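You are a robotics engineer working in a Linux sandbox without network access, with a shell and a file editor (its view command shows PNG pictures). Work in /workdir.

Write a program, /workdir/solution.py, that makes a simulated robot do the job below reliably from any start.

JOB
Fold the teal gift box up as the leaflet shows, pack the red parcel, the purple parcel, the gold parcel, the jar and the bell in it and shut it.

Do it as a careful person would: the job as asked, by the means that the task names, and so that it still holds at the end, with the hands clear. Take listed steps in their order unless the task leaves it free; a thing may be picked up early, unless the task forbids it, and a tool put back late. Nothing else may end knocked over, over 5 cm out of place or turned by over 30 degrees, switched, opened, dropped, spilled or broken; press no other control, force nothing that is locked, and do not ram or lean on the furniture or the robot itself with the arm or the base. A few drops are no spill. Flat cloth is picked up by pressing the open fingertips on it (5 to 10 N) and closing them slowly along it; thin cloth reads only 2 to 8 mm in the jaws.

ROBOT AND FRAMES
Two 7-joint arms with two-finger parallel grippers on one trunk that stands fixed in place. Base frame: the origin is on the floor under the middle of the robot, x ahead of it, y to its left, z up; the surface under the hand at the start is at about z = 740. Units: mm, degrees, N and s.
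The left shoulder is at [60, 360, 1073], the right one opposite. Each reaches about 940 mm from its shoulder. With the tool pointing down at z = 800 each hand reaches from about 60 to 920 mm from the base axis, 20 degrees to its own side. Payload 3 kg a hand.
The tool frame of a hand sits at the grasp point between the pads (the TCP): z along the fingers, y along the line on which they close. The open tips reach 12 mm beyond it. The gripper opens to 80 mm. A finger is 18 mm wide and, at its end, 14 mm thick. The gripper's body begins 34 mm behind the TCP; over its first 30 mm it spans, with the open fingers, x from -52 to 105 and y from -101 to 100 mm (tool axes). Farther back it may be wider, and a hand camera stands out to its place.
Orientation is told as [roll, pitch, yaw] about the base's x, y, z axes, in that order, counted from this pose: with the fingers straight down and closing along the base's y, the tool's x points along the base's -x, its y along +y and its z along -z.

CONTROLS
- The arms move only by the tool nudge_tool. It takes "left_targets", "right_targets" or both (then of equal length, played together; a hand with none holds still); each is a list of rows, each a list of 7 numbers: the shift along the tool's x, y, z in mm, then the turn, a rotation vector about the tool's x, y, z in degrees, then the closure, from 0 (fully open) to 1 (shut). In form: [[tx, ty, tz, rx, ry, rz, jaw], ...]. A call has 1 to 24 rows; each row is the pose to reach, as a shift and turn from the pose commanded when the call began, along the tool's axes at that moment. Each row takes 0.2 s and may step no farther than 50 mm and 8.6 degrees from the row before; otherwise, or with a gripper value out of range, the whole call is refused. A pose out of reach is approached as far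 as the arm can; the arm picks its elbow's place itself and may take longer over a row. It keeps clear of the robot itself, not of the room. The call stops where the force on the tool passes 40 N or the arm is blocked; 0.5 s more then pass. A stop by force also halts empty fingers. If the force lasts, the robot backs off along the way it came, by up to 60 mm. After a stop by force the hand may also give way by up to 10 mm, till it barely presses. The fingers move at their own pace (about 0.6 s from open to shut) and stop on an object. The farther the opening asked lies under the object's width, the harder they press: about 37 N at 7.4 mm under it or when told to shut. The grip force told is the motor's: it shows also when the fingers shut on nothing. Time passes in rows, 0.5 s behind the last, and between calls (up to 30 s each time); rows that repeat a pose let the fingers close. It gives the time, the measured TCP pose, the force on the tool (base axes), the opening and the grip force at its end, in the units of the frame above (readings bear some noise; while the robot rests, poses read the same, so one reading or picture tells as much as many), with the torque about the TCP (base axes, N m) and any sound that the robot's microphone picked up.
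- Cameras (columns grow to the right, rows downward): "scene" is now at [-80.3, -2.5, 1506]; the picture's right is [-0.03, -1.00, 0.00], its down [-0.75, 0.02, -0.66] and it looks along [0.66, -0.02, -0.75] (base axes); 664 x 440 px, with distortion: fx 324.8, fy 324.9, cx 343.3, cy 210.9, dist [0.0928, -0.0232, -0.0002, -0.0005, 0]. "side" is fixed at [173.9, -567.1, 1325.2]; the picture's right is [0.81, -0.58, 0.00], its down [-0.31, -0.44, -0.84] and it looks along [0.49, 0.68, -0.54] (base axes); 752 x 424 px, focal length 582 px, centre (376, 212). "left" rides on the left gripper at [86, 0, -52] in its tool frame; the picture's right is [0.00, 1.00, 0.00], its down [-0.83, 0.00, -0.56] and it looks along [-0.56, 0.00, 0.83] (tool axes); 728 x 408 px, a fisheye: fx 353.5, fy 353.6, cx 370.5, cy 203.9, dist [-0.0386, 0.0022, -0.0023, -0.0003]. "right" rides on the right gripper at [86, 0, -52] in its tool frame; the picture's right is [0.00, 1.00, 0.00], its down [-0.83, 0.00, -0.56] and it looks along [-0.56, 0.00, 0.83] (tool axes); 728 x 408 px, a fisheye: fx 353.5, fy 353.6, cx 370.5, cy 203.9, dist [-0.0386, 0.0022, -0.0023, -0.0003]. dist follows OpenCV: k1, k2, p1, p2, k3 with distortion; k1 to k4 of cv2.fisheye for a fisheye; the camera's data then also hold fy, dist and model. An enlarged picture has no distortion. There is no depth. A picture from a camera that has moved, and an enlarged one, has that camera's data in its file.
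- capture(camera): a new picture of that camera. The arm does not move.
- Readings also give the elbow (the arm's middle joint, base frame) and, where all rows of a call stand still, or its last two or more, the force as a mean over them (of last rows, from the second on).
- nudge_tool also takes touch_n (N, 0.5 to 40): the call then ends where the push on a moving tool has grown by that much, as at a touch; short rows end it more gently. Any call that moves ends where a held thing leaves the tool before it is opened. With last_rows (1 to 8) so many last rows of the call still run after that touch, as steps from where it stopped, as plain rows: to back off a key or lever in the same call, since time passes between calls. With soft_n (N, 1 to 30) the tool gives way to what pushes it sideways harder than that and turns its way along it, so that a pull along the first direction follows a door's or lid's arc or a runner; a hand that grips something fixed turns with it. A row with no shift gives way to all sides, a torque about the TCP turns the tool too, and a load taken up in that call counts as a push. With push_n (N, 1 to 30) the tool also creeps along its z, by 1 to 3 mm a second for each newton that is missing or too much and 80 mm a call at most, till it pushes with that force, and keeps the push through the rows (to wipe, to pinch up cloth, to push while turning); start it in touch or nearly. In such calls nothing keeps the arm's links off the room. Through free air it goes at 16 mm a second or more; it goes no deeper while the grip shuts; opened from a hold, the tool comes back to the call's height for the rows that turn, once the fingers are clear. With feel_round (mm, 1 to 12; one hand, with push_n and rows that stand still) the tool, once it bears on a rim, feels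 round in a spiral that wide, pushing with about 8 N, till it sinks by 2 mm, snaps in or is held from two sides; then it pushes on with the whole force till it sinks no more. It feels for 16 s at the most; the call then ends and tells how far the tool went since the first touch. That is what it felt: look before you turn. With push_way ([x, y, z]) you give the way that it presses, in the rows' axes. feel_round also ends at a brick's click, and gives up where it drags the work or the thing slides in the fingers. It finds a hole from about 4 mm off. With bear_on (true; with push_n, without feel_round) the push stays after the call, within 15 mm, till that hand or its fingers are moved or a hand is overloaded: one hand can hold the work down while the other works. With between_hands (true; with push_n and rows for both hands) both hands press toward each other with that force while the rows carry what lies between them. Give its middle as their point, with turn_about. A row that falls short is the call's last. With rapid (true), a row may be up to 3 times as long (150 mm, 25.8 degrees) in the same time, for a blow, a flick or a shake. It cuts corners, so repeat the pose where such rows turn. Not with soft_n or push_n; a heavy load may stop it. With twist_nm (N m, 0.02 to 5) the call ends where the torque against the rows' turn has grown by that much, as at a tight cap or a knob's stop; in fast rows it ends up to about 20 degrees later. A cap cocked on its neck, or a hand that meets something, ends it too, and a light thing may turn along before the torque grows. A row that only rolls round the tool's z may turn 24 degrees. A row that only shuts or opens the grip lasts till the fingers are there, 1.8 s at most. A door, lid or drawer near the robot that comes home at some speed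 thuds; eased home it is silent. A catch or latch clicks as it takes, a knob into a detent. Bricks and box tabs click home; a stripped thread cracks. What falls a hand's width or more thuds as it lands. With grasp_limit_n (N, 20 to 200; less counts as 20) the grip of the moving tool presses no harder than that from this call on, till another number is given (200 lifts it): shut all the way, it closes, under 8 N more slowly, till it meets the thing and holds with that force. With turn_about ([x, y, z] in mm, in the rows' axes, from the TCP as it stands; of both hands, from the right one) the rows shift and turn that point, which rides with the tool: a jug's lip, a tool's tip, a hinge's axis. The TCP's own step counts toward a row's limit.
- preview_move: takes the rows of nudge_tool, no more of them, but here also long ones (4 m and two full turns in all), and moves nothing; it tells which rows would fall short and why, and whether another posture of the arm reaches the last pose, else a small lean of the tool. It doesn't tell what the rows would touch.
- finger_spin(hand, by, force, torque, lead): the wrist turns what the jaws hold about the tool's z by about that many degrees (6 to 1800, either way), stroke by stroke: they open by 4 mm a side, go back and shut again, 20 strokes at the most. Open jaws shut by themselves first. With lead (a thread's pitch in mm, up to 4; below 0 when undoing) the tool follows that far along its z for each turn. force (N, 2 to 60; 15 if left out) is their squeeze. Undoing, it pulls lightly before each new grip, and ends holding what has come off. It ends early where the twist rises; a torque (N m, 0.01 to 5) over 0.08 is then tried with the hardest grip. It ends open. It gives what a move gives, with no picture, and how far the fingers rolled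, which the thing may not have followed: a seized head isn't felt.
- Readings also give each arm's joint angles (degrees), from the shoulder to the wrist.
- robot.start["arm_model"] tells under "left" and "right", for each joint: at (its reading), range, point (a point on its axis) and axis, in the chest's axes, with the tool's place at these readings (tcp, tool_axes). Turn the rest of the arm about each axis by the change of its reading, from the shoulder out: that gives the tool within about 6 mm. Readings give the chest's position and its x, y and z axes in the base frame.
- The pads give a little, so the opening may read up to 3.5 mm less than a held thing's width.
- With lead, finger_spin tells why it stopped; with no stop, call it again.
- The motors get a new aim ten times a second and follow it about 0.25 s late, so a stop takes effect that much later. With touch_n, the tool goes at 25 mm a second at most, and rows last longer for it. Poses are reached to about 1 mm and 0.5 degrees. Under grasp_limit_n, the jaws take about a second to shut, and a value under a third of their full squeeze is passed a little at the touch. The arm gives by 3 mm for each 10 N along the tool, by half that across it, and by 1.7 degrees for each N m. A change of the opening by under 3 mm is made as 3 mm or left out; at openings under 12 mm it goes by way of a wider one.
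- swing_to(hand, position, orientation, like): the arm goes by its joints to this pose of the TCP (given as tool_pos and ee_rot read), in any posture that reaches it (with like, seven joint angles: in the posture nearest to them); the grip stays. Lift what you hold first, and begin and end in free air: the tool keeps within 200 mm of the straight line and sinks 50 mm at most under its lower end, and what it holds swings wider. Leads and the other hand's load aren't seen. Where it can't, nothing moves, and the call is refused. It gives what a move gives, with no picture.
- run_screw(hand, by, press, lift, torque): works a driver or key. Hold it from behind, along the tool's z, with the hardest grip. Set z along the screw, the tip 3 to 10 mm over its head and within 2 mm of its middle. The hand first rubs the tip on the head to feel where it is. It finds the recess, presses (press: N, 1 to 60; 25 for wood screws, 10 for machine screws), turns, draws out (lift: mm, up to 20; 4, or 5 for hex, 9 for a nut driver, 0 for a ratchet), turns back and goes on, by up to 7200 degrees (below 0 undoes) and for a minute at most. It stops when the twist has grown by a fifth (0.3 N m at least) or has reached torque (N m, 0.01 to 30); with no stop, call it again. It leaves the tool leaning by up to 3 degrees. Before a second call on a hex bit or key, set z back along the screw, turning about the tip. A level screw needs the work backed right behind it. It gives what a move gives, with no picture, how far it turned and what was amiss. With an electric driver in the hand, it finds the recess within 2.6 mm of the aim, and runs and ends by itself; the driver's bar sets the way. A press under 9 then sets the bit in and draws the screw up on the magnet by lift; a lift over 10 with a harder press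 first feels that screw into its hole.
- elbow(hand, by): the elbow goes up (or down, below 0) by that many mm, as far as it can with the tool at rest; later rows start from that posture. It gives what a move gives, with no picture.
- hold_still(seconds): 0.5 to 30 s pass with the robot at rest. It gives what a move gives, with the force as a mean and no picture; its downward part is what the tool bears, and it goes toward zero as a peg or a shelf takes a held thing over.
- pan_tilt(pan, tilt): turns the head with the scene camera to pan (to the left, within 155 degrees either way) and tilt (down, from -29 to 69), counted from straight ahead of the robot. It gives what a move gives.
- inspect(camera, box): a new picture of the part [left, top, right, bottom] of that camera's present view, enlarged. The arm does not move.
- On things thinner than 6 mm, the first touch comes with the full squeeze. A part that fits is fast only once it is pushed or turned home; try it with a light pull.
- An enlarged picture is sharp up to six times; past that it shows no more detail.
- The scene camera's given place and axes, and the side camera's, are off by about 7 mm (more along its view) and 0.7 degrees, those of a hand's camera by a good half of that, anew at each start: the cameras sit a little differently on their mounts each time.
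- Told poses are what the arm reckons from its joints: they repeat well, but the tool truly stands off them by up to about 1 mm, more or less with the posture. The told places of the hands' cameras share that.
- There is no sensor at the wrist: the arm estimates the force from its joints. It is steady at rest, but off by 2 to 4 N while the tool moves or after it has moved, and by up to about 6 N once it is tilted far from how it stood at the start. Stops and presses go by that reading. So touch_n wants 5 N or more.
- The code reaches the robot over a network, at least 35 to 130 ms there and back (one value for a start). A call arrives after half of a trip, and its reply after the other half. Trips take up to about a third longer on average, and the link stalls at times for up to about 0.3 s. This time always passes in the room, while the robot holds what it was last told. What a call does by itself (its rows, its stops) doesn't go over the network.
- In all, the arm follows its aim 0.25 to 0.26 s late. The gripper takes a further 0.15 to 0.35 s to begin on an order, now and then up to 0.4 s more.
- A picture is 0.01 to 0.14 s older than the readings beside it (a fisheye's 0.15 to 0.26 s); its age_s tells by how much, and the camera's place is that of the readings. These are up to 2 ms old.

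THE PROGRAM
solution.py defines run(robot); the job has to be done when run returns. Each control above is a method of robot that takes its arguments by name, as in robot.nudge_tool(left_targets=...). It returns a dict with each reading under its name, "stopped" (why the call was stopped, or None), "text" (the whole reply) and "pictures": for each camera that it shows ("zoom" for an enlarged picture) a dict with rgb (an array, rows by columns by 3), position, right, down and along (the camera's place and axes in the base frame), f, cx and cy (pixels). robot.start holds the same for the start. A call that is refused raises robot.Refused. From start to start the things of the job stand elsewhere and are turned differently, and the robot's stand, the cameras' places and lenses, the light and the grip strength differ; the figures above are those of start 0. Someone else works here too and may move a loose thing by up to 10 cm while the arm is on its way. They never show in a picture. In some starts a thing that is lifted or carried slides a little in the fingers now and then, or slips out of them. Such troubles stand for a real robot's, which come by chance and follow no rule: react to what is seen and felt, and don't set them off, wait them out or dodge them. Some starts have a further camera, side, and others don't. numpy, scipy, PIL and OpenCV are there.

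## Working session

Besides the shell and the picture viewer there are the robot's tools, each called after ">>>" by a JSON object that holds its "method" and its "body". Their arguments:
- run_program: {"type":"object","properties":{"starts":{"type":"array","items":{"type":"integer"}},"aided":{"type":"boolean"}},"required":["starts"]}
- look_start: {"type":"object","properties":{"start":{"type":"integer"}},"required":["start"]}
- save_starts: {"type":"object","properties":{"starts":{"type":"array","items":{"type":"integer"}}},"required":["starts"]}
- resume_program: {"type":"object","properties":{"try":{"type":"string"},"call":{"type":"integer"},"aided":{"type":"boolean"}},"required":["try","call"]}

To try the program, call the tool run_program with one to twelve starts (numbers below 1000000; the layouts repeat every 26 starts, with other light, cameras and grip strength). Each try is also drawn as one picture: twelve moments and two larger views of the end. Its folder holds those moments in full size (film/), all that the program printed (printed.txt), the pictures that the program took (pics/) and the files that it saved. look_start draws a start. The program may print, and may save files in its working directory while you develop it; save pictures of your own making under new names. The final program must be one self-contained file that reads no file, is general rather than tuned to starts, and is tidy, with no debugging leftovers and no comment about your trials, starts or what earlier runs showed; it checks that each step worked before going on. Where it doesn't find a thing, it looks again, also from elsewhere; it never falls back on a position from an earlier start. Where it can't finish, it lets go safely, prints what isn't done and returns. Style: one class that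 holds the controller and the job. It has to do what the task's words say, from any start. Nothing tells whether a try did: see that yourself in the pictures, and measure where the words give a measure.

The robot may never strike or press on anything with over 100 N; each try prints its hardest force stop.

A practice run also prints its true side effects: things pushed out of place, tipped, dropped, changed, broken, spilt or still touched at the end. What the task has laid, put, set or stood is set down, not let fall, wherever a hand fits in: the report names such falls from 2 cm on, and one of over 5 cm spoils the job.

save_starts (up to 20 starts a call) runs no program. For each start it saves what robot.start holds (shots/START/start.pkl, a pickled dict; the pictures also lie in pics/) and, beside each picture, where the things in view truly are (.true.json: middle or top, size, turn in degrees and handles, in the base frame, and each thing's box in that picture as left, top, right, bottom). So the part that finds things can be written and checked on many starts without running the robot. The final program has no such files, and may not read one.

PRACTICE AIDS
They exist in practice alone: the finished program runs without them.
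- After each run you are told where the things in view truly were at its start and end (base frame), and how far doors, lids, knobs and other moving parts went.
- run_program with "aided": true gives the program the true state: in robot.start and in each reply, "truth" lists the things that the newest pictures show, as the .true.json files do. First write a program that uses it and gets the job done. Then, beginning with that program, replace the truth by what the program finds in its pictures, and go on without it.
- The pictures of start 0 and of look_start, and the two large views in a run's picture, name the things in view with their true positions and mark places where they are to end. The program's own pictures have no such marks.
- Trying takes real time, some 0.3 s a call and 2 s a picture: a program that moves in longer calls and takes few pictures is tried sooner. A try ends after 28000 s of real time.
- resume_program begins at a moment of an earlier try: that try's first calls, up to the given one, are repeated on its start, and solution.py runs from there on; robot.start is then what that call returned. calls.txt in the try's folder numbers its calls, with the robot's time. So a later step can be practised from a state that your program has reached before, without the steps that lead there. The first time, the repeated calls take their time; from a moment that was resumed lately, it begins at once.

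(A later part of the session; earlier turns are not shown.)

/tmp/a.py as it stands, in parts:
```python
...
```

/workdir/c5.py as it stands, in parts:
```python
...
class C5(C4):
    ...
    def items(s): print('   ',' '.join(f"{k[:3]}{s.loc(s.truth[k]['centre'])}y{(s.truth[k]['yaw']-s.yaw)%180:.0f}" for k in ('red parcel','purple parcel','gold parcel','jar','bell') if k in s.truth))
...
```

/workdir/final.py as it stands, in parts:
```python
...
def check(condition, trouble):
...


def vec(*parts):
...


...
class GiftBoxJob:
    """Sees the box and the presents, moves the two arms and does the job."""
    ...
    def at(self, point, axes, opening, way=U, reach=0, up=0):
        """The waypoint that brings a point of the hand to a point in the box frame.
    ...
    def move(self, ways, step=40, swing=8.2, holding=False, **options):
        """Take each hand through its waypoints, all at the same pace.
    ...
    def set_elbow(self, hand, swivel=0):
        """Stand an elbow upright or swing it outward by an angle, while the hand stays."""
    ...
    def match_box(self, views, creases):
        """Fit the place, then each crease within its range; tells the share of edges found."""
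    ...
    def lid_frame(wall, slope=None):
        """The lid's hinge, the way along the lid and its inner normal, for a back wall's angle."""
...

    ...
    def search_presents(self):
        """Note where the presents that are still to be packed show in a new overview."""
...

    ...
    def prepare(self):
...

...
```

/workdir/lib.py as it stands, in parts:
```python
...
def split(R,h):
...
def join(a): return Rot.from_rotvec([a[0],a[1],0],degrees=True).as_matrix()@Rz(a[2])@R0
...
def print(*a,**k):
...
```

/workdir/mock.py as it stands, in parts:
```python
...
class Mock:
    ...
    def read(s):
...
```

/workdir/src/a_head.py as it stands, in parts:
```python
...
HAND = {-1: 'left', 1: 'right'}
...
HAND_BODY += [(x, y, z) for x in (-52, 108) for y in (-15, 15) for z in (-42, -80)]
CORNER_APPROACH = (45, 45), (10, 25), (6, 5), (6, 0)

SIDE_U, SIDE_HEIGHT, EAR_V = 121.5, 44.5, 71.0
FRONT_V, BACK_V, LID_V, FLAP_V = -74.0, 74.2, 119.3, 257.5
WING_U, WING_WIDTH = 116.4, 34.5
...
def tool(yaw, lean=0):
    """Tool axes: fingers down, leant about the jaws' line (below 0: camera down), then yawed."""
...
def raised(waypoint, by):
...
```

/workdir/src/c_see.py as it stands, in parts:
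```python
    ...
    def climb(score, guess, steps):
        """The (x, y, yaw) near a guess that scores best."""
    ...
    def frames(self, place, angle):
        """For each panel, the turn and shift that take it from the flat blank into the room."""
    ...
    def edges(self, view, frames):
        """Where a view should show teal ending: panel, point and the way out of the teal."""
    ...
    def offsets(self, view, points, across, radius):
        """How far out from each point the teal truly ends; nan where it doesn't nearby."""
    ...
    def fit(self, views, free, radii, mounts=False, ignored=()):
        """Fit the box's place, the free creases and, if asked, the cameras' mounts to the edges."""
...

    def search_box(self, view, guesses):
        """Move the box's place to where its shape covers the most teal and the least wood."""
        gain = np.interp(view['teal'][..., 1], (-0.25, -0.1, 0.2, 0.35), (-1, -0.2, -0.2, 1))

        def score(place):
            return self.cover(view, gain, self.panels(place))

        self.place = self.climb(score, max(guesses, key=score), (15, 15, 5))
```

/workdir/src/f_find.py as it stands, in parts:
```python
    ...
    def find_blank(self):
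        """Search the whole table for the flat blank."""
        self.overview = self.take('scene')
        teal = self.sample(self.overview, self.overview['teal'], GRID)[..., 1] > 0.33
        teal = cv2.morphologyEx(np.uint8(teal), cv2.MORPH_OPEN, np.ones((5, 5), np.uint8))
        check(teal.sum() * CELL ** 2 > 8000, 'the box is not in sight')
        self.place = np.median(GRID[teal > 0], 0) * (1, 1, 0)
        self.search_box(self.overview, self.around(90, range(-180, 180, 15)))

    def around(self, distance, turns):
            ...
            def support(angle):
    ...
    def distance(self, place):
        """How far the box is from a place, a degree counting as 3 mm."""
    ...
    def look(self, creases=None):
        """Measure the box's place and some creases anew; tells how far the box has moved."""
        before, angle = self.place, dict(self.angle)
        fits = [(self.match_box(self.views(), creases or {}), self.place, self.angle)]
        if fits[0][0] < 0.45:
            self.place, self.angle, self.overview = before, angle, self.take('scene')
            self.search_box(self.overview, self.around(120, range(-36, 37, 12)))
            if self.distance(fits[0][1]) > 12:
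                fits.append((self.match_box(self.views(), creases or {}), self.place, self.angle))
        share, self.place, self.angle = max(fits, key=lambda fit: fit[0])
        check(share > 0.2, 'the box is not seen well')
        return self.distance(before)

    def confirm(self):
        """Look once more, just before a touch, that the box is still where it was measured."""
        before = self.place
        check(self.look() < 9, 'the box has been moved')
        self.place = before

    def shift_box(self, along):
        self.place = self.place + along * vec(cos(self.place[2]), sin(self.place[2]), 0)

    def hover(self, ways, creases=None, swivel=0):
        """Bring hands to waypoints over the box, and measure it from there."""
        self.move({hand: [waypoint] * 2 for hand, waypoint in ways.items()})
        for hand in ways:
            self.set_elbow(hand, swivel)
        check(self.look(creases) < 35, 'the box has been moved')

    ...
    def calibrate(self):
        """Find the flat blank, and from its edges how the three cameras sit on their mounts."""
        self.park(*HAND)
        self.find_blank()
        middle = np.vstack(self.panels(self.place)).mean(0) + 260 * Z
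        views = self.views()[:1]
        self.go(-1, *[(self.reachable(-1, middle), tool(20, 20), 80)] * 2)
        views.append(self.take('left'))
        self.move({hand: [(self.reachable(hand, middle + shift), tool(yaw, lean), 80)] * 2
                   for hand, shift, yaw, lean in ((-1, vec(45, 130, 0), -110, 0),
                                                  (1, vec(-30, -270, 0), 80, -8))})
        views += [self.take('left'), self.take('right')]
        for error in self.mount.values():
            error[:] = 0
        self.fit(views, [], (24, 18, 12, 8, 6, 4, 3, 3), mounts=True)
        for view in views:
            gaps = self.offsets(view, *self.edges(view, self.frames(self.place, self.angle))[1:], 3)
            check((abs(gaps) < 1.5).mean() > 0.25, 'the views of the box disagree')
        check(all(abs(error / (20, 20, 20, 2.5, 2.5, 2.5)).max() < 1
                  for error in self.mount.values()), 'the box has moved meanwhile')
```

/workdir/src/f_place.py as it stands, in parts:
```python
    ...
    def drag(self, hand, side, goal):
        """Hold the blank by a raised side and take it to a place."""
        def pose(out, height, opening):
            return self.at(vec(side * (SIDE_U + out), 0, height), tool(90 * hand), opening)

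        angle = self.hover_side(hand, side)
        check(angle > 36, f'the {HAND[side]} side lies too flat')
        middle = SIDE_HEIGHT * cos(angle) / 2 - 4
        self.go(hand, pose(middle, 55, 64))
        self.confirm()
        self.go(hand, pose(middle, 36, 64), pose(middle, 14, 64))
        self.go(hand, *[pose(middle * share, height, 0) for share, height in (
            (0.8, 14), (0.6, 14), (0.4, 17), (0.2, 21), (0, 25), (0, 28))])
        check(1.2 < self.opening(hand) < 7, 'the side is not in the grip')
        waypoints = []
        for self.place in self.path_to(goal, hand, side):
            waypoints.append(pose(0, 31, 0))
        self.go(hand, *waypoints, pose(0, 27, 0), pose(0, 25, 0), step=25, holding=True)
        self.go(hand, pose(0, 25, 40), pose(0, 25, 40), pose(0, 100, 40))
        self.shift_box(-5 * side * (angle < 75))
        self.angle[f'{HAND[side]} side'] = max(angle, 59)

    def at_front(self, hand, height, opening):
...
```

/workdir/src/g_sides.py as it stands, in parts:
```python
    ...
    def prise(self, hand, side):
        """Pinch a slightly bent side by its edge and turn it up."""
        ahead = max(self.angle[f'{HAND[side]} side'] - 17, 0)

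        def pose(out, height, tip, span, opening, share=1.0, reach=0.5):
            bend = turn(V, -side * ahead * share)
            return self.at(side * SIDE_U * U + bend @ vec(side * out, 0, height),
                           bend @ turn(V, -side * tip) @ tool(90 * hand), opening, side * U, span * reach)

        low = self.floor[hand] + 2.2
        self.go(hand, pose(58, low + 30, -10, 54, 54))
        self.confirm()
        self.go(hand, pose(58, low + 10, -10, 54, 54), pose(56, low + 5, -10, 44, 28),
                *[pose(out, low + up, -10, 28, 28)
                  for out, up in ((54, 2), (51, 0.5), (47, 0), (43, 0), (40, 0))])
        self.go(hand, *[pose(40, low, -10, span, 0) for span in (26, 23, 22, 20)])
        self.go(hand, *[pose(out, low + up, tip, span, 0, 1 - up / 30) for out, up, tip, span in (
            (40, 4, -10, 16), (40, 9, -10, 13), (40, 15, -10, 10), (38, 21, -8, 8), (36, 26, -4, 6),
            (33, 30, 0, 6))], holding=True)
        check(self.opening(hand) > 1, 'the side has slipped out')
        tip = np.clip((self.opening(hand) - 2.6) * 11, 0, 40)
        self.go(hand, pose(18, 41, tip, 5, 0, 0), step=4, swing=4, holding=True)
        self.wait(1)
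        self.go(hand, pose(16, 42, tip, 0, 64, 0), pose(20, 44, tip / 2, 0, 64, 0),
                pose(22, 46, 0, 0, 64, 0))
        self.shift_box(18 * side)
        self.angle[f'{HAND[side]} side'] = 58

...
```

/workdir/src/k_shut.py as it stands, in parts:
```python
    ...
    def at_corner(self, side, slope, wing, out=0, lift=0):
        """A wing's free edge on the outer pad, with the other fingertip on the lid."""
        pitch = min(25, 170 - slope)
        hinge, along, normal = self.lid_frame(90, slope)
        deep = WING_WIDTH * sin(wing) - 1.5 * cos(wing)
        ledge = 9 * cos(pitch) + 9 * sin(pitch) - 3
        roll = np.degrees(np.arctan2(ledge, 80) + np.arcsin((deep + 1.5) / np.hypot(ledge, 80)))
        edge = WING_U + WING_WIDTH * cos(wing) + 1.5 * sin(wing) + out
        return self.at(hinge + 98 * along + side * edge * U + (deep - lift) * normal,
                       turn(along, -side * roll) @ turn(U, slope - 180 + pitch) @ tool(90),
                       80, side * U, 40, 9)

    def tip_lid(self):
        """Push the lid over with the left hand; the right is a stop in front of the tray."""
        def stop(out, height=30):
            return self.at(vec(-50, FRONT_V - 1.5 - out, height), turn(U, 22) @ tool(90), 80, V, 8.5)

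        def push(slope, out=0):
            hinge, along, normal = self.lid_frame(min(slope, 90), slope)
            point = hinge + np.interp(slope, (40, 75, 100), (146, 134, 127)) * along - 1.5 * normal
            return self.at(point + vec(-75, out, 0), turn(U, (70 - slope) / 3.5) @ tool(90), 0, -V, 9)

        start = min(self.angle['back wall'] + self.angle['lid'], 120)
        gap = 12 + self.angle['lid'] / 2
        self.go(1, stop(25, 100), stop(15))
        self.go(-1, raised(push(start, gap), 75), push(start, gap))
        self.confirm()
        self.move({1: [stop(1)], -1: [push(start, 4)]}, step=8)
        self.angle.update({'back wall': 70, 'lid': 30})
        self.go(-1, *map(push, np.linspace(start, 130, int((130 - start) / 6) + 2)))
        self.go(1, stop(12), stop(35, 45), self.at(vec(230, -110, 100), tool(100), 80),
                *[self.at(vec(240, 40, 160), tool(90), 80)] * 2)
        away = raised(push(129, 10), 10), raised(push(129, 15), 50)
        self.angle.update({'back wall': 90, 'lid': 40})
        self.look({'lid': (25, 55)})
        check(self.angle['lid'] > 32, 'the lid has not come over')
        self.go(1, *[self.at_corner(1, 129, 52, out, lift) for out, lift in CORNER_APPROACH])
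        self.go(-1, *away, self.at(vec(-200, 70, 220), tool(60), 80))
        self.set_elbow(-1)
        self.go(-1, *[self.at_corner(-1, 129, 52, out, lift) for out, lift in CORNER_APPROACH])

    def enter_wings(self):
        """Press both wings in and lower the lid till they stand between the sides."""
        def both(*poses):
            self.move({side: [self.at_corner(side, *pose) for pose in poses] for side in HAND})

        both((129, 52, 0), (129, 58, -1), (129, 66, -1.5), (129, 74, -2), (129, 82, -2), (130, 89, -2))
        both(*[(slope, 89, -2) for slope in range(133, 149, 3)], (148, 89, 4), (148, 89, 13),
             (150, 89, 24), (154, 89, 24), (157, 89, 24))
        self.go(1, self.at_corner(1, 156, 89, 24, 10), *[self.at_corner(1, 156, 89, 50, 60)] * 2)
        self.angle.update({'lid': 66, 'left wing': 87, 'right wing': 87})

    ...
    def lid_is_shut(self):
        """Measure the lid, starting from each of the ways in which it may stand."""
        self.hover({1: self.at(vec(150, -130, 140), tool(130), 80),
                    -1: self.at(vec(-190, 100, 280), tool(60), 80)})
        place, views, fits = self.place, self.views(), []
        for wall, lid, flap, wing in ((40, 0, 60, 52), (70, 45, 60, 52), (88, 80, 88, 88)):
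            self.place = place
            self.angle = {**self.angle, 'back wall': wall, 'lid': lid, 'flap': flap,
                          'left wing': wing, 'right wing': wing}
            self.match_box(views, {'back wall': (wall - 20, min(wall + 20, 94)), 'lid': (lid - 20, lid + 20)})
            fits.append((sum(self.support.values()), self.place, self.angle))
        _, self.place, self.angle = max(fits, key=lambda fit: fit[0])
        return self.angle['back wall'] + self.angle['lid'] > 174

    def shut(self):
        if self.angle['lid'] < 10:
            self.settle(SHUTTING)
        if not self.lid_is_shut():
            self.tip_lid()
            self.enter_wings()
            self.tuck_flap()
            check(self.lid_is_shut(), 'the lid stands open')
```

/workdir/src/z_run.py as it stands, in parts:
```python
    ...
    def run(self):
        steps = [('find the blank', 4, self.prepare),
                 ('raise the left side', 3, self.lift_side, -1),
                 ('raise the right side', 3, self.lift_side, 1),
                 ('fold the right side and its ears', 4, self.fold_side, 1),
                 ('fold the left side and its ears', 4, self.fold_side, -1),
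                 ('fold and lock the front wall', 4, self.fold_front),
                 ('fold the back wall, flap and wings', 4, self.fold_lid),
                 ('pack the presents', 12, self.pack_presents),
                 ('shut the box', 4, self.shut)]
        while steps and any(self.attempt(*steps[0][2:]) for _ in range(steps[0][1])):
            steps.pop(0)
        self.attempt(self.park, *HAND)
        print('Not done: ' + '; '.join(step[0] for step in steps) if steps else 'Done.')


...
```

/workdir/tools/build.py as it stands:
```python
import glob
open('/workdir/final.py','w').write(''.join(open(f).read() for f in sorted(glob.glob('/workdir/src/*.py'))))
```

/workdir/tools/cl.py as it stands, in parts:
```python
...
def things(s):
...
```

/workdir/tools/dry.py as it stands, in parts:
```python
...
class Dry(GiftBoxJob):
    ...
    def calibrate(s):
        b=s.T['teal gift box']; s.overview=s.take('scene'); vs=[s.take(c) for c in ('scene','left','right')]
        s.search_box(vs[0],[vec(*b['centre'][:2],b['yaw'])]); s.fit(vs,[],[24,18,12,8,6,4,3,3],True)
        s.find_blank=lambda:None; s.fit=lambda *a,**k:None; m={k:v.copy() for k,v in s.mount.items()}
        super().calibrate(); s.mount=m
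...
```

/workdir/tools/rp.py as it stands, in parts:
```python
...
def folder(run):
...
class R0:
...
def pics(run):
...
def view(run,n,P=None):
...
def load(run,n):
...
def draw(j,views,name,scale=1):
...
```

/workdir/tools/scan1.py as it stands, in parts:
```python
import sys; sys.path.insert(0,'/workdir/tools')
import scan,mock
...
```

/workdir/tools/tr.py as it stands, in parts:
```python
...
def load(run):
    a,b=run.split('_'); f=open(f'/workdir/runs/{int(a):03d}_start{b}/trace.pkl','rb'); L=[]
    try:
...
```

View /workdir/view/rp.png

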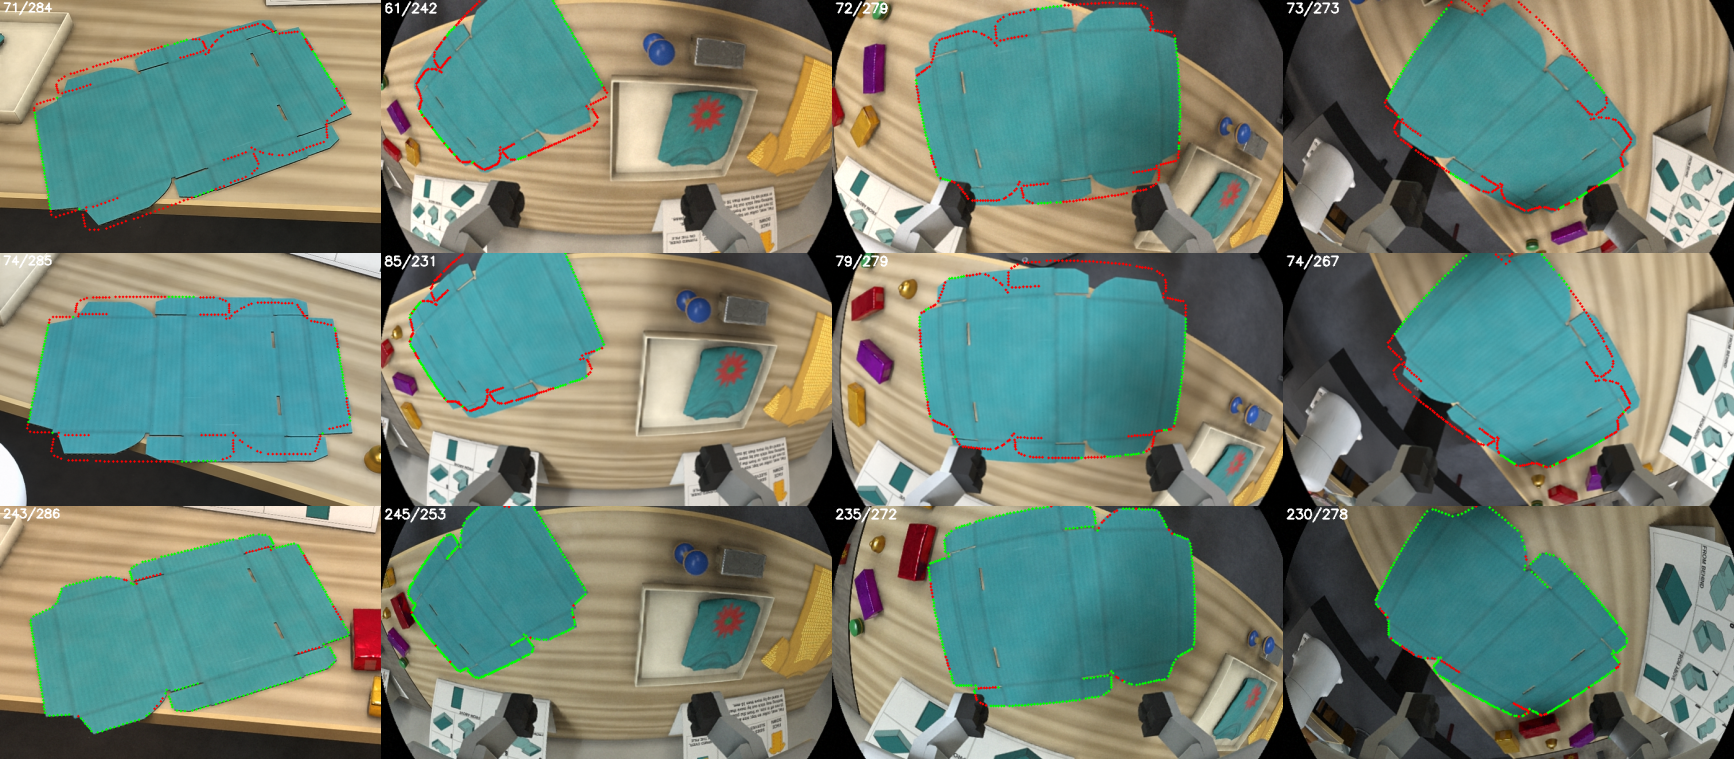

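```bash
cd /workdir && python - <<'EOF'
def sub(f,a,b,n=1):
    s=open(f).read(); assert s.count(a)>=1,(f,a); open(f,'w').write(s.replace(a,b) if n==0 else s.replace(a,b,n))
sub('src/c_see.py','''    def search_box(self, view, guesses):
        """Move the box's place to where its shape covers the most teal and the least wood."""
''','''    def search_box(self, view, *guesses):
        """From some lists of guesses, the place where the box covers most teal and least wood."""
''')
sub('src/c_see.py',"""        self.place = self.climb(score, max(guesses, key=score), (15, 15, 5))
""","""        return max((self.climb(score, max(places, key=score), (15, 15, 5)) for places in guesses),
                   key=score)
""")
f='src/f_find.py'
sub(f,"        self.search_box(self.overview, self.around(90, range(-180, 180, 15)))\n",
"""        self.place = self.search_box(self.overview, *(self.around(90, range(yaw, yaw + 90, 15))
                                                      for yaw in (-135, -45, 45, 135)))
""")
sub(f,"            self.search_box(self.overview, self.around(120, range(-36, 37, 12)))","            self.place = self.search_box(self.overview, self.around(120, range(-36, 37, 12)))")
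sub(f,"check(share > 0.2,","check(share > 0.15,")
sub('tools/dry.py',"s.search_box(vs[0],[vec","s.place=s.search_box(vs[0],[vec")
EOF
python tools/build.py; cat > /tmp/d.py <<'EOF'
import sys; sys.path.insert(0,'/workdir/tools')
from rp import *
import time
def one(run):
    P=pics(run); ns=sorted(P); j=GiftBoxJob(R0); out=[]
    f=open(folder(run)+'/trace.pkl','rb'); r=pickle.load(f)[4]
    while not [t for t in r['truth'] if t['name']=='teal gift box']: r=pickle.load(f)[4]
    t=[t for t in r['truth'] if t['name']=='teal gift box'][0]
    kinds=[os.path.basename(P[n]).split('_')[1][:-4] for n in ns]
    k=kinds.index('right',3) if kinds[2]!='right' and kinds[3]!='right' else kinds.index('right',4)
    vs=[view(run,ns[i],P) for i in (0,1,k-2,k-1,k)]; j.overview=vs[0]; j.take=lambda *a:vs[0]; t0=time.process_time(); j.find_blank(); p=j.place
    vs=vs[1:]; j.fit(vs, [], (24, 18, 12, 8, 6, 4, 3, 3), mounts=True)
    sh=[(abs(j.offsets(v,*j.edges(v,j.frames(j.place,j.angle))[1:],3))<1.5).mean() for v in vs]
    T=vec(*t['centre'][:2],t['yaw'])
    return f"{run} {[v['camera'][0] for v in vs]} first {p-T} final {j.place-T} {np.round(sh,2).tolist()} {time.process_time()-t0:.1f}s "+' '.join(str(m) for m in j.mount.values())
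from multiprocessing import Pool
with Pool(2) as p:
    for o in p.map(one,sys.argv[1:]): print(re.sub(' +',' ',o).replace("'",''))
EOF
export OMP_NUM_THREADS=1 OPENBLAS_NUM_THREADS=1; python /tmp/d.py 76_{2,5,9,10,27,29,33,34,38,46}
```

```text
76_2 [s, l, l, r] first [ 4. -4.2 0.5] final [-0.7 -0.1 0.1] [0.84, 0.74, 0.89, 0.58] 1.9s [-3.1 -2.3 5.4 -0.3 -0.2 0.3] [ 2.1 0. -5.7 -0.4 -0.1 0.2] [ 2.7 -0. 4.6 -0.1 0.4 -0.2]
76_5 [s, l, l, r] first [-8.6 2.9 1. ] final [ 1.5 -2.1 -0.2] [0.84, 0.9, 0.8, 0.79] 1.8s [-1. -8.6 9.5 0. 0.4 0.1] [-1.1 -0.2 7.7 0.2 -0.1 0.2] [-4.1 0.3 3.4 -0.3 0.3 0.2]
76_9 [s, l, l, r] first [11.3 12.4 0.3] final [ 0.3 -1. 0.1] [0.85, 0.88, 0.87, 0.72] 1.8s [ 1.7 4.7 -14.6 -0.1 0.6 -0.3] [-0. -1.2 -0.1 -0.3 -0. 0.4] [-1.5 3.2 4.2 0.2 0.3 0.2]
76_10 [s, l, l, r] first [-0.1 5.1 -0.2] final [ 0.1 -1.6 0. ] [0.86, 0.85, 0.78, 0.8] 1.8s [-5.7 -1.4 18.9 -0.1 0.3 -0.2] [ 4.7 1.3 3.6 -0.2 0.1 -0. ] [ 3.8 1.1 -3. 0.4 -0.1 0.2]
76_27 [s, l, l, r] first [ 4.1 10. -0.3] final [-0.3 -0. -0.2] [0.84, 0.89, 0.9, 0.7] 1.8s [ 0.3 -2.7 7. -0.1 0.3 -0.1] [ 2.3 -5.7 4.9 -0.4 -0.3 0.4] [-0.7 1.4 0.6 -0.3 -0.1 0.4]
76_29 [s, l, l, r] first [ 5. 10. 0.1] final [-0.4 -0. -0.5] [0.86, 0.85, 0.95, 0.76] 1.8s [-3.7 -7.1 12.8 -0.6 0.4 0.3] [ 3.7 -5.4 1.2 -0.5 0.1 0.3] [ 0.8 -0.8 1.9 0. 0.4 -0. ]
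76_33 [s, l, l, r] first [2.9 5. 0.2] final [-0.1 -2.2 -0.2] [0.84, 0.85, 0.89, 0.86] 1.8s [ 0.2 -3.4 8.9 -0.4 0.2 0.6] [ 0.7 -1.7 8.8 -0.2 -0.1 0.2] [-2.3 0.7 4.1 -0.2 -0.1 -0.2]
76_34 [s, l, l, r] first [ -6.8 -12.3 0.9] final [-1.5 -2.1 0.1] [0.84, 0.77, 0.82, 0.63] 1.8s [-2.9 -8.1 0.2 -0.1 -0.3 0.5] [-1.3 -0.2 -8.1 -0.3 0.1 0.1] [-0. -1.1 6.8 -0.1 -0. -0. ]
76_38 [s, l, l, r] first [-12. 4.9 0.2] final [ 1.1 0.4 -0.2] [0.85, 0.87, 0.93, 0.55] 1.8s [ 0. -5. -3.3 0.3 0.5 0.3] [ 0.2 -0.5 7.9 -0.3 -0.1 0.3] [ 0.3 5.2 7.7 -0.2 0.4 -0.2]
76_46 [s, l, l, r] first [ 4.1 -13.6 0.8] final [-0.4 -1.9 -0. ] [0.86, 0.86, 0.96, 0.62] 1.9s [-0.7 -3. 4. -0.4 -0.6 0.8] [-1.7 -2.2 4.5 -0.3 0.2 0.4] [ 2.8 -1.7 2. -0.3 0.2 0.1]
```

```bash
cd /workdir && cat > /tmp/e.py <<'EOF'
import sys; sys.path.insert(0,'/workdir/tools')
from rp import *
j,views,creases,truth=load('76_10',112); print(j.mount); t=truth['teal gift box']; T=vec(*t['centre'][:2],t['yaw'])
p=j.place;a=dict(j.angle)
print(j.match_box(views,creases),j.place-T); r1=draw(j,views,None,.8)
j.mount={'scene':vec(-5.7,-1.4,18.9,-0.1,0.3,-0.2),'left':vec(4.7,1.3,3.6,-0.2,0.1,0),'right':vec(3.8,1.1,-3,0.4,-0.1,0.2)}; j.place=p; j.angle=a
print(j.match_box(views,creases),j.place-T,j.angle['right side']); r2=draw(j,views,None,.8)
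EOF
python /tmp/e.py; W=100 ./f 76_10 36 46
```

```text
{'scene': array([-5.4, -1.6, 19. , -0.1,  0.3, -0.3]), 'left': array([ 4.9,  2.5,  3.3, -0.1,  0.1, -0. ]), 'right': array([ 3.3,  1.4, -3.1,  0.4, -0.1,  0.2])}
0.36890243902439024 [-1.   4.8 -1.4]
0.3569277108433735 [-1.5  5.2 -1.4] -1.4943585093134382
#36 t55 back_off:606 L(-100 -50 381) F(-1 -2 -2) w80.0 g0 LF-0 LS0 IW-0 WT-0 FW-0 LB0 RW0 BW-0 RB0
#37 t57 back_off:606 R(152 278 381) F(1 3 -1) w80.0 g0 RW0 LF-0 RB0 LID-0 BW-0 FL0 LS0 IW-0 WT-0
#37 t57 prepare 
#38 t61 park:593 L(-30 -209 310) F(-0 -1 -1) w80.0 g0 R(459 755 307) F(0 2 0) w80.0 g0 FL0 LID-0
#39 t62 set_elbow:588 L(-29 -209 310) F(-1 -1 -0) w80.0 g0 FL0 LID-0
#43 t66 calibrate:699 L(-0 45 261) F(1 3 -0) w80.0 g0 BW-0 LID-0 FW-0 RB0 RS0 LB0 LS0
#45 t71 calibrate:701 L(100 139 261) F(0 1 -0) w80.0 g0 R(-152 -179 262) F(-1 -2 -2) w80.0 g0 RW0 RB
```

```bash
cd /workdir && python tools/rp.py 76_10:106 76_10:112 76_10:130; W=170 ./f 76_10 100 112
```

```text
76_10:106 0.4152892561983471 [488.1 186.8 -90.4] {'back wall': 0, 'lid': 0, 'flap': 0, 'right wing': 0, 'left wing': 0}
76_10:112 0.36890243902439024 [488.  186.8 -90.4] {'back wall': 0, 'lid': 0, 'flap': 0, 'right wing': 0, 'left wing': 0}
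76_10:130 0.3738738738738739 [491.8 200.3 -91.3] {'back wall': 0, 'lid': 0, 'flap': 0, 'right wing': 0, 'left wing': 0}
#100 t150 drag:776 L(-122 0 43) F(-1 -1 -1) w2.9 g21 LS87 LB0 LF0 FW0 BW-0 WT-0 LW0 IW-0 LID0
#101 t151 drag:776 L(-122 -0 37) F(-2 -2 -1) w2.9 g21 LS88 LB0 LF0 FW0 BW-0 WT-0 LW0 IW-0 LID0
#102 t153 drag:777 L(-121 -1 112) F(-2 -1 -0) w39.8 g0 LS50 LB0 LF0 BW-0 FW0 WT-0 LW0 IW-0 LID0
#103 t158 park:593 L(-302 -7 294) F(0 -1 -1) w79.8 g0 R(727 -8 308) F(2 3 -2) w80.0 g0 LS50 LF0 LB0
#104 t160 park:593 L(-353 -8 310) F(-1 -0 -1) w79.8 g0 R(727 -7 308) F(2 2 -2) w80.0 g0 LS50 LF0
#105 t164 set_elbow:588 L(-352 -8 310) F(-1 -1 -0) w79.8 g0 LS50 LF0
 #106 look (488 187 -90) d(0 -0 -0) sh0.40 err(-4.8 -0.9 -1.4) 
 #109 see red parcel scene off1 (747 -289 54) err (-1 -0) 0
 #109 see purple parcel scene off0 (608 -96 14) err (3 -1) -3
 #109 see gold parcel scene off1 (740 -108 146) err (-2 1) 1
 #109 see jar scene off0 (486 -124 52) err (3 2) -43
 #109 see bell scene off1 (485 -236 1) err (-1 2) -85
#110 t170 hover:682 R(134 0 116) F(1 1 -2) w54.0 g0 RS1 RF0 RB0 FW0 BW-0 WT-0 IW-0 RW1 LID0
#111 t171 set_elbow:588 R(135 0 117) F(3 1 -2) w54.0 g0 RS1 RF0 RB0 FW0 BW-0 WT-0 IW-0 RW1 LID0
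 #112 look (488 187 -90) d(-0 -0 -0) sh0.31 err(-4.8 -1.0 -1.4) RS12/1
```

View /workdir/view/rp.png

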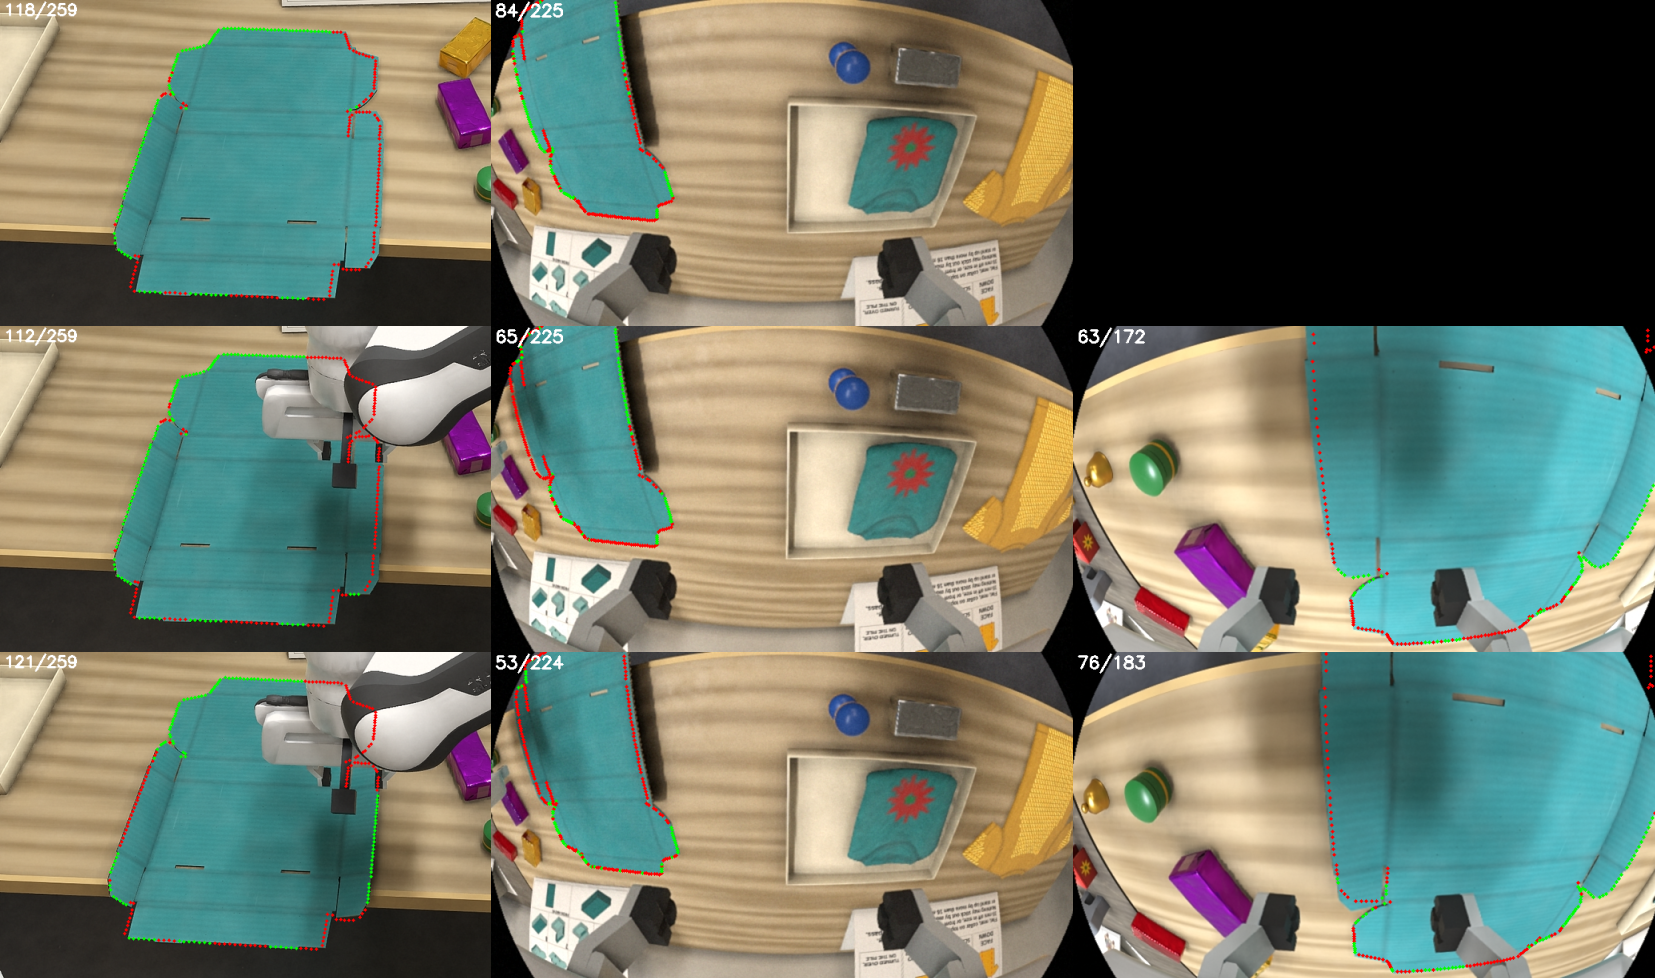

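```bash
cd /workdir && python - <<'EOF'
def sub(f,a,b,n=1):
    s=open(f).read(); assert s.count(a)>=1,(f,a); open(f,'w').write(s.replace(a,b) if n==0 else s.replace(a,b,n))
f='src/f_find.py'
sub(f,"check((abs(gaps) < 1.5).mean() > 0.25,","check((abs(gaps) < 1.5).mean() > 0.38,")
sub(f,"(20, 20, 20, 2.5, 2.5, 2.5)","(22, 22, 40, 2.5, 2.5, 2.5)")
sub(f,'''    def hover(self, ways, creases=None, swivel=0):
        """Bring hands to waypoints over the box, and measure it from there."""
        self.move({hand: [waypoint] * 2 for hand, waypoint in ways.items()})
        for hand in ways:
            self.set_elbow(hand, swivel)
''','''    def station(self, ways, swivel=0):
        """Bring hands to rest at waypoints, and set their elbows."""
        self.move({hand: [waypoint] * 2 for hand, waypoint in ways.items()})
        for hand in ways:
            self.set_elbow(hand, swivel)

    def hover(self, ways, creases=None, swivel=0):
        """Bring hands to waypoints over the box, and measure it from there."""
        self.station(ways, swivel)
''')
f='src/f_place.py'
sub(f,"""        self.angle[f'{HAND[side]} side'] = max(angle, 59)
""","")
sub(f,"""            self.look()
            self.search_presents()
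            sides = [side for side in HAND if self.angle[f'{HAND[side]} side'] > 36]
""","""            sides = {side: name for side, name in SIDE.items() if self.angle[name] > 36}
            self.look({name: (36, 84) for name in sides.values() if self.angle[name] < 80})
            self.search_presents()
""")
sub('src/a_head.py',"END = {","SIDE = {-1: 'left side', 1: 'right side'}\nEND = {")
for f in ('src/f_place.py','src/g_sides.py'):
    s=open(f).read()
    s=s.replace("f'{HAND[side]} side'","SIDE[side]").replace("{HAND[side]} side","{SIDE[side]}")
    open(f,'w').write(s)
k='src/k_shut.py'
sub(k,"hinge, along, normal = self.lid_frame(90, slope)\n        deep","hinge, along, normal = self.lid_frame(np.interp(slope, (128, 150), (84, 90)), slope)\n        deep")
sub(k,"self.lid_frame(min(slope, 90), slope)","self.lid_frame(min(slope, 84), slope)")
sub(k,"np.linspace(start, 130, int((130 - start) / 6) + 2)","np.linspace(start, 126, int((126 - start) / 6) + 2)")
sub(k,"away = raised(push(129, 10), 10), raised(push(129, 15), 50)","away = raised(push(125, 10), 10), raised(push(125, 15), 50)")
sub(k,"""{'back wall': 90, 'lid': 40})
        self.look({'lid': (25, 55)})
        check(self.angle['lid'] > 32,""","""{'back wall': 84, 'lid': 43})
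        self.look({'lid': (25, 75)})
        check(self.angle['lid'] > 34,""")
sub(k,"at_corner(1, 129, 52","at_corner(1, 126, 52"); sub(k,"at_corner(-1, 129, 52","at_corner(-1, 126, 52")
sub(k,"""        both((129, 52, 0), (129, 58, -1), (129, 66, -1.5), (129, 74, -2), (129, 82, -2), (130, 89, -2))
        both(*[(slope, 89, -2) for slope in range(133, 149, 3)], (148, 89, 4), (148, 89, 13),
""","""        both((126, 52, 0), (126, 58, -1), (126, 66, -1.5), (126, 74, -2), (126, 82, -2), (127, 89, -3))
        both(*[(slope, 89, -3) for slope in range(130, 149, 3)], (148, 89, 4), (148, 89, 13),
""")
s=open(k).read(); a=s.index("        self.hover({1: self.at(vec(150, -130, 140)"); b=s.index("        return self.angle['back wall'] + self.angle['lid'] > 174")
s=s[:a]+'''        self.station({1: self.at(vec(150, -130, 140), tool(130), 80),
                      -1: self.at(vec(-190, 100, 280), tool(60), 80)})
        place, views, fits = self.place, self.views(), []
        for wall, lid, flap, wing in LID_STANCES:
            self.place = place
            self.angle = {**self.angle, 'back wall': wall, 'lid': lid, 'flap': flap,
                          'left wing': wing, 'right wing': wing}
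            self.match_box(views, {'lid': (lid - 20, lid + 20), 'back wall': (wall - 8, wall + 8)})
            fits.append((sum(self.support.values()), self.place, self.angle))
        _, self.place, self.angle = max(fits, key=lambda fit: fit[0])
        self.confirm()
'''+s[b:]
open(k,'w').write(s)
sub('src/a_head.py',"CORNER_APPROACH = (45, 45), (10, 25), (6, 5), (6, 0)\n","CORNER_APPROACH = (45, 45), (10, 25), (6, 5), (6, 0)\n# How back wall, lid, flap and wings may stand, from open to shut.\nLID_STANCES = (40, 0, 60, 52), (66, 16, 60, 54), (80, 40, 60, 58), (87, 75, 80, 88), (87, 93, 86, 88)\n")
EOF
python tools/build.py; cat > /tmp/g.py <<'EOF'
import sys; sys.path.insert(0,'/workdir/tools')
from rp import *
import time
def one(a):
    run,n=a.split(':'); j,views,creases,truth=load(run,int(n)); place=j.place; fits=[]; t0=time.process_time()
    for wall, lid, flap, wing in LID_STANCES:
        j.place = place
        j.angle = {**j.angle, 'back wall': wall, 'lid': lid, 'flap': flap, 'left wing': wing, 'right wing': wing}
        sh=j.match_box(views, {'lid': (lid - 20, lid + 20), 'back wall': (wall - 8, wall + 8)})
        fits.append((int(sum(j.support.values())),round(float(sh),2),round(j.angle['back wall']),round(j.angle['lid']),round(j.distance(place))))
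    return f"{a} {fits} {time.process_time()-t0:.1f}s"
from multiprocessing import Pool
with Pool(2) as p:
    for o in p.map(one,sys.argv[1:]): print(o)
EOF
export OMP_NUM_THREADS=1 OPENBLAS_NUM_THREADS=1; python /tmp/g.py 76_2:439 76_34:463 76_9:485 76_9:519 76_10:552 76_38:617 76_5:516 76_5:470; python /tmp/a.py 76_9 | tail -1;  grep -A3 "#51[78]" runs/076_start9/full.txt | cut -c1-250 | head -4
```

```text
76_2:439 [(271, 0.46, 39, 3, 2), (136, 0.25, 65, 12, 2), (137, 0.25, 79, 44, 2), (123, 0.28, 86, 94, 2), (125, 0.28, 85, 94, 2)] 1.4s
76_34:463 [(255, 0.43, 38, 2, 1), (118, 0.21, 66, 1, 0), (119, 0.2, 75, 29, 0), (98, 0.22, 95, 95, 0), (115, 0.26, 78, 101, 1)] 1.4s
76_9:485 [(284, 0.48, 38, 3, 1), (154, 0.28, 67, -1, 1), (130, 0.25, 84, 42, 1), (138, 0.31, 92, 92, 1), (146, 0.3, 77, 103, 1)] 1.4s
76_9:519 [(63, 0.12, 42, -3, 24), (99, 0.19, 69, 20, 24), (80, 0.16, 80, 51, 23), (68, 0.15, 87, 94, 24), (73, 0.16, 87, 95, 22)] 1.4s
76_10:552 [(68, 0.14, 39, 0, 24), (104, 0.2, 69, 19, 25), (77, 0.16, 82, 49, 21), (67, 0.16, 87, 94, 24), (66, 0.14, 87, 104, 24)] 1.4s
76_38:617 [(88, 0.17, 52, 17, 20), (87, 0.17, 65, 13, 20), (81, 0.14, 74, 43, 20), (75, 0.16, 90, 89, 20), (78, 0.16, 88, 103, 20)] 1.4s
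76_5:516 [(218, 0.41, 33, 0, 3), (222, 0.41, 78, 16, 3), (227, 0.48, 89, 43, 2), (331, 0.73, 87, 92, 3), (324, 0.69, 87, 104, 3)] 1.4s
76_5:470 [(354, 0.58, 39, 0, 1), (217, 0.38, 66, 0, 1), (208, 0.38, 85, 39, 1), (204, 0.43, 102, 78, 1), (196, 0.43, 91, 100, 1)] 1.4s
  515 enter_wings:1453 738.5 {'lid': 45.6, 'left lid wing': 83.3, 'right lid wing': 103.3, 'lid flap': 58.6} [494.0, 146.0, 742.0] -90.0
#517 t744 back_off:606 R(112 8 231) F(-0 1 -1) w79.6 g0 q(26 15 10 117 39 45 25) RW56 LW52 FL58 LID26 LS91 RB89 LB89 RS92 LF90
#517 t744 shut 
#518 t746 hover:682 L(-191 100 292) F(2 0 -0) w80.1 g0 q(0 4 2 120 -0 56 -28) R(150 -130 152) F(-0 2 -1) w79.6 g0 q(37 7 11 140 -3 33 10) RF90 RS92 LW52 WT81 RW56 RB89 IW98 FW89 FL58
  #519 look (516 160 -94) d(-10 -3 -4) sh0.04 err(1.5 33.8 3.4) 
```

```bash
cd /workdir && python - <<'EOF'
def sub(f,a,b,n=1):
    s=open(f).read(); assert s.count(a)>=1,(f,a); open(f,'w').write(s.replace(a,b) if n==0 else s.replace(a,b,n))
sub('src/k_shut.py',"if self.angle['lid'] < 10:","if self.angle['back wall'] + self.angle['lid'] < 108:")
sub('src/z_run.py',"('shut the box', 4,","('shut the box', 6,")
EOF
python tools/build.py; for s in 33 38; do n=$(grep -B6 "purple parcel has been moved" runs/076_start$s/full.txt | sed 's/ q([^)]*)//g' | cut -c1-110); echo "$n"; done; grep -B4 -A3 REFUSED runs/076_start9/full.txt | cut -c1-210; grep -h '!!' runs/076_start{33,38,5,29}/log.txt | cut -c1-90
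```

```text
#428 t667 pack:1392 R(230 -10 142) F(-2 1 -0) w60.3 g0 RS92 RF90 RB89 RW52 WT81 IW98 FW89 BW39
#429 t668 hover_present:1240 R(230 -10 150) F(-1 0 -1) w60.3 g0 RS92 RF90 RB89 RW52 WT81 IW98 FW89 BW39
#430 t670 hover_present:1244 R(289 59 150) F(-1 0 1) w80.0 g0 RW52 RS92 RB89 RF90 LID0 BW39
  #431 see purple parcel right off4 (652 -139 105) err (-1 -1) 0
#432 t672 pick:1295 R(291 58 64) F(0 0 1) w72.0 g0 RS92 RW52 RB89 RF90 BW39 LID0
  #433 see purple parcel right off63 (672 -199 104) err (-7 15) 0
!! pack_presents: the purple parcel has been moved
#402 t647 pack:1392 R(229 -11 142) F(-0 -0 0) w60.1 g0 RS92 RF90 RB88 RW52 WT82 IW97 FW89 BW39 LID0
#403 t648 hover_present:1240 R(231 -10 150) F(-0 -1 -0) w60.1 g0 RS92 RF90 RB88 RW52 WT82 IW97 FW89 BW39 LID0
#404 t650 hover_present:1244 R(381 103 150) F(0 -1 -0) w80.0 g0 RW52 LW52 RS92 LS92
  #405 see purple parcel right off5 (598 -90 135) err (3 -3) 0
#406 t652 pick:1295 R(386 102 64) F(0 0 0) w72.0 g0 RW52 RS92 RB88 LW52
  #407 see purple parcel right off64 (537 -110 134) err (7 -1) -3
!! pack_presents: the purple parcel has been moved
#266 t409 lock_front:1067 R(30 -71 102) F(-1 1 1) w30.3 g0 q(17 51 48 97 -46 54 -8) WT80 IW99 FW90 RF90 RS92 LF90 LS92 LB89 RB89
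#266 t409 fold_lid 
#267 t414 park:593 L(-297 3 302) F(2 1 -0) w79.6 g0 q(-141 25 122 137 -24 60 -12) R(695 -35 303) F(-1 1 -1) w80.1 g0 q(-51 -24 36 143 16 57 -36) LS92 LB89 LF90
#268 t415 park:593 L(-306 -4 310) F(3 2 0) w79.6 g0 q(-145 26 125 137 -24 60 -5) R(773 -30 311) F(-2 1 2) w80.1 g0 q(-58 -17 33 137 11 57 -32) LS92 LB89 LF90
#269 set_elbow:588 REFUSED it found no way there; nothing moved
!! fold_lid: it found no way there; nothing moved
#269 t415 fold_lid 
#270 t417 park:593 L(-305 -4 310) F(3 1 0) w79.6 g0 q(-144 25 125 137 -24 60 -5) R(774 -30 310) F(-2 1 1) w80.1 g0 q(-58 -17 33 137 11 57 -32) LS92 LB89 LF90
!! rock: the side's edge has slipped off the finger
!! fold_side: stopped in row 11 (left hand): the force on the tool passed its limit at 40 
!! fold_side: stopped in row 11 (right hand): the force on the tool passed its limit at 40
!! pack_presents: the purple parcel has been moved
!! Done.
!! fold_side: stopped in row 11 (right hand): the force on the tool passed its limit at 40
!! pack_presents: the purple parcel has been moved
!! pack_presents: stopped in row 8 (right hand): the held thing left the tool; the command
!! shut: stopped in row 6 (left hand): the force on the tool passed its limit at 45 N (the
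!! shut: the box is not seen well
!! shut: the box is not seen well
!! shut: the box is not seen well
!! Not done: shut the box
!! prepare: the views of the box disagree
!! Done.
!! rock: the side's edge has slipped off the finger
!! Done.
```

```bash
cd /workdir && python - <<'EOF'
import cv2,glob,numpy as np
ims=[cv2.imread(glob.glob(f'shots/{n}/pics/*scene.png')[0]) for n in (13,1,17,20)]
cv2.imwrite('view/rp.png',np.vstack([np.hstack(ims[:2]),np.hstack(ims[2:])]))
EOF
cat > /tmp/h.py <<'EOF'
import sys; sys.path.insert(0,'/workdir/tools'); sys.path.insert(0,'/workdir')
from dry import *
for n in (13,1,17,18,20,21):
    j=Dry(n); j.prepare(); print(n,j.edge.round(),j.table_end,{k:(np.round(v[0]).tolist(),np.round(v[1]).tolist()) for k,v in j.things.items()})
import json
for n in (13,):
    T={t['name']:t for f in glob.glob(f'/workdir/shots/{n}/pics/*.true.json') for t in json.load(open(f))['things']}
    for k,t in T.items():
        if 'gift box' not in k: print(k,t.get('centre'),t.get('size'),t.get('yaw'))
EOF
python /tmp/h.py
```

```text
13 208.0 -276.0 {'left side': ([208.0, 1001.0, 0.0], [900.0, 500.0, 60.0]), 'leaflet': ([836.0, 134.0, -1.0], [203.0, 215.0, 270.0])}
1 463.0 -168.0 {'left side': ([463.0, 1205.0, 0.0], [900.0, 500.0, 60.0]), 'leaflet': ([1127.0, 300.0, 4.0], [203.0, 210.0, 270.0])}
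17 463.0 -376.0 {'left side': ([463.0, 1001.0, 0.0], [900.0, 500.0, 60.0]), 'leaflet': ([1067.0, -7.0, 22.0], [203.0, 180.0, 270.0])}
18 463.0 -328.0 {'left side': ([463.0, 1041.0, 0.0], [900.0, 500.0, 60.0]), 'leaflet': ([1057.0, 122.0, 9.0], [203.0, 181.0, 270.0])}
20 562.0 -276.0 {'left side': ([562.0, 1101.0, 0.0], [900.0, 500.0, 60.0]), 'leaflet': ([1220.0, 45.0, 3.0], [203.0, 215.0, 270.0])}
21 455.0 -268.0 {'left side': ([455.0, 1089.0, 0.0], [900.0, 500.0, 60.0]), 'leaflet': ([1053.0, 70.0, 13.0], [203.0, 196.0, 270.0])}
red parcel [299.0, -54.0, 757.0] [101.0, 50.0, 34.0] -152.0
purple parcel [625.0, -159.0, 757.0] [101.0, 50.0, 34.0] -20.0
gold parcel [253.0, -198.0, 757.0] [101.0, 50.0, 34.0] 94.0
jar [460.0, -80.0, 756.0] [41.0, 41.0, 33.0] -15.0
bell [456.0, -173.0, 757.0] [40.0, 40.0, 34.0] 2.0
wooden elephant [514.0, -452.0, 791.0] [147.0, 28.0, 102.0] -86.0
red saddle [398.0, -345.0, 760.0] [54.0, 39.0, 40.0] -5.0
wish box leaflet [716.0, 140.0, 873.0] [420.0, 193.0, 265.0] -91.0
red wheel with axle [398.0, -470.0, 768.0] [47.0, 47.0, 89.0] -69.0
```

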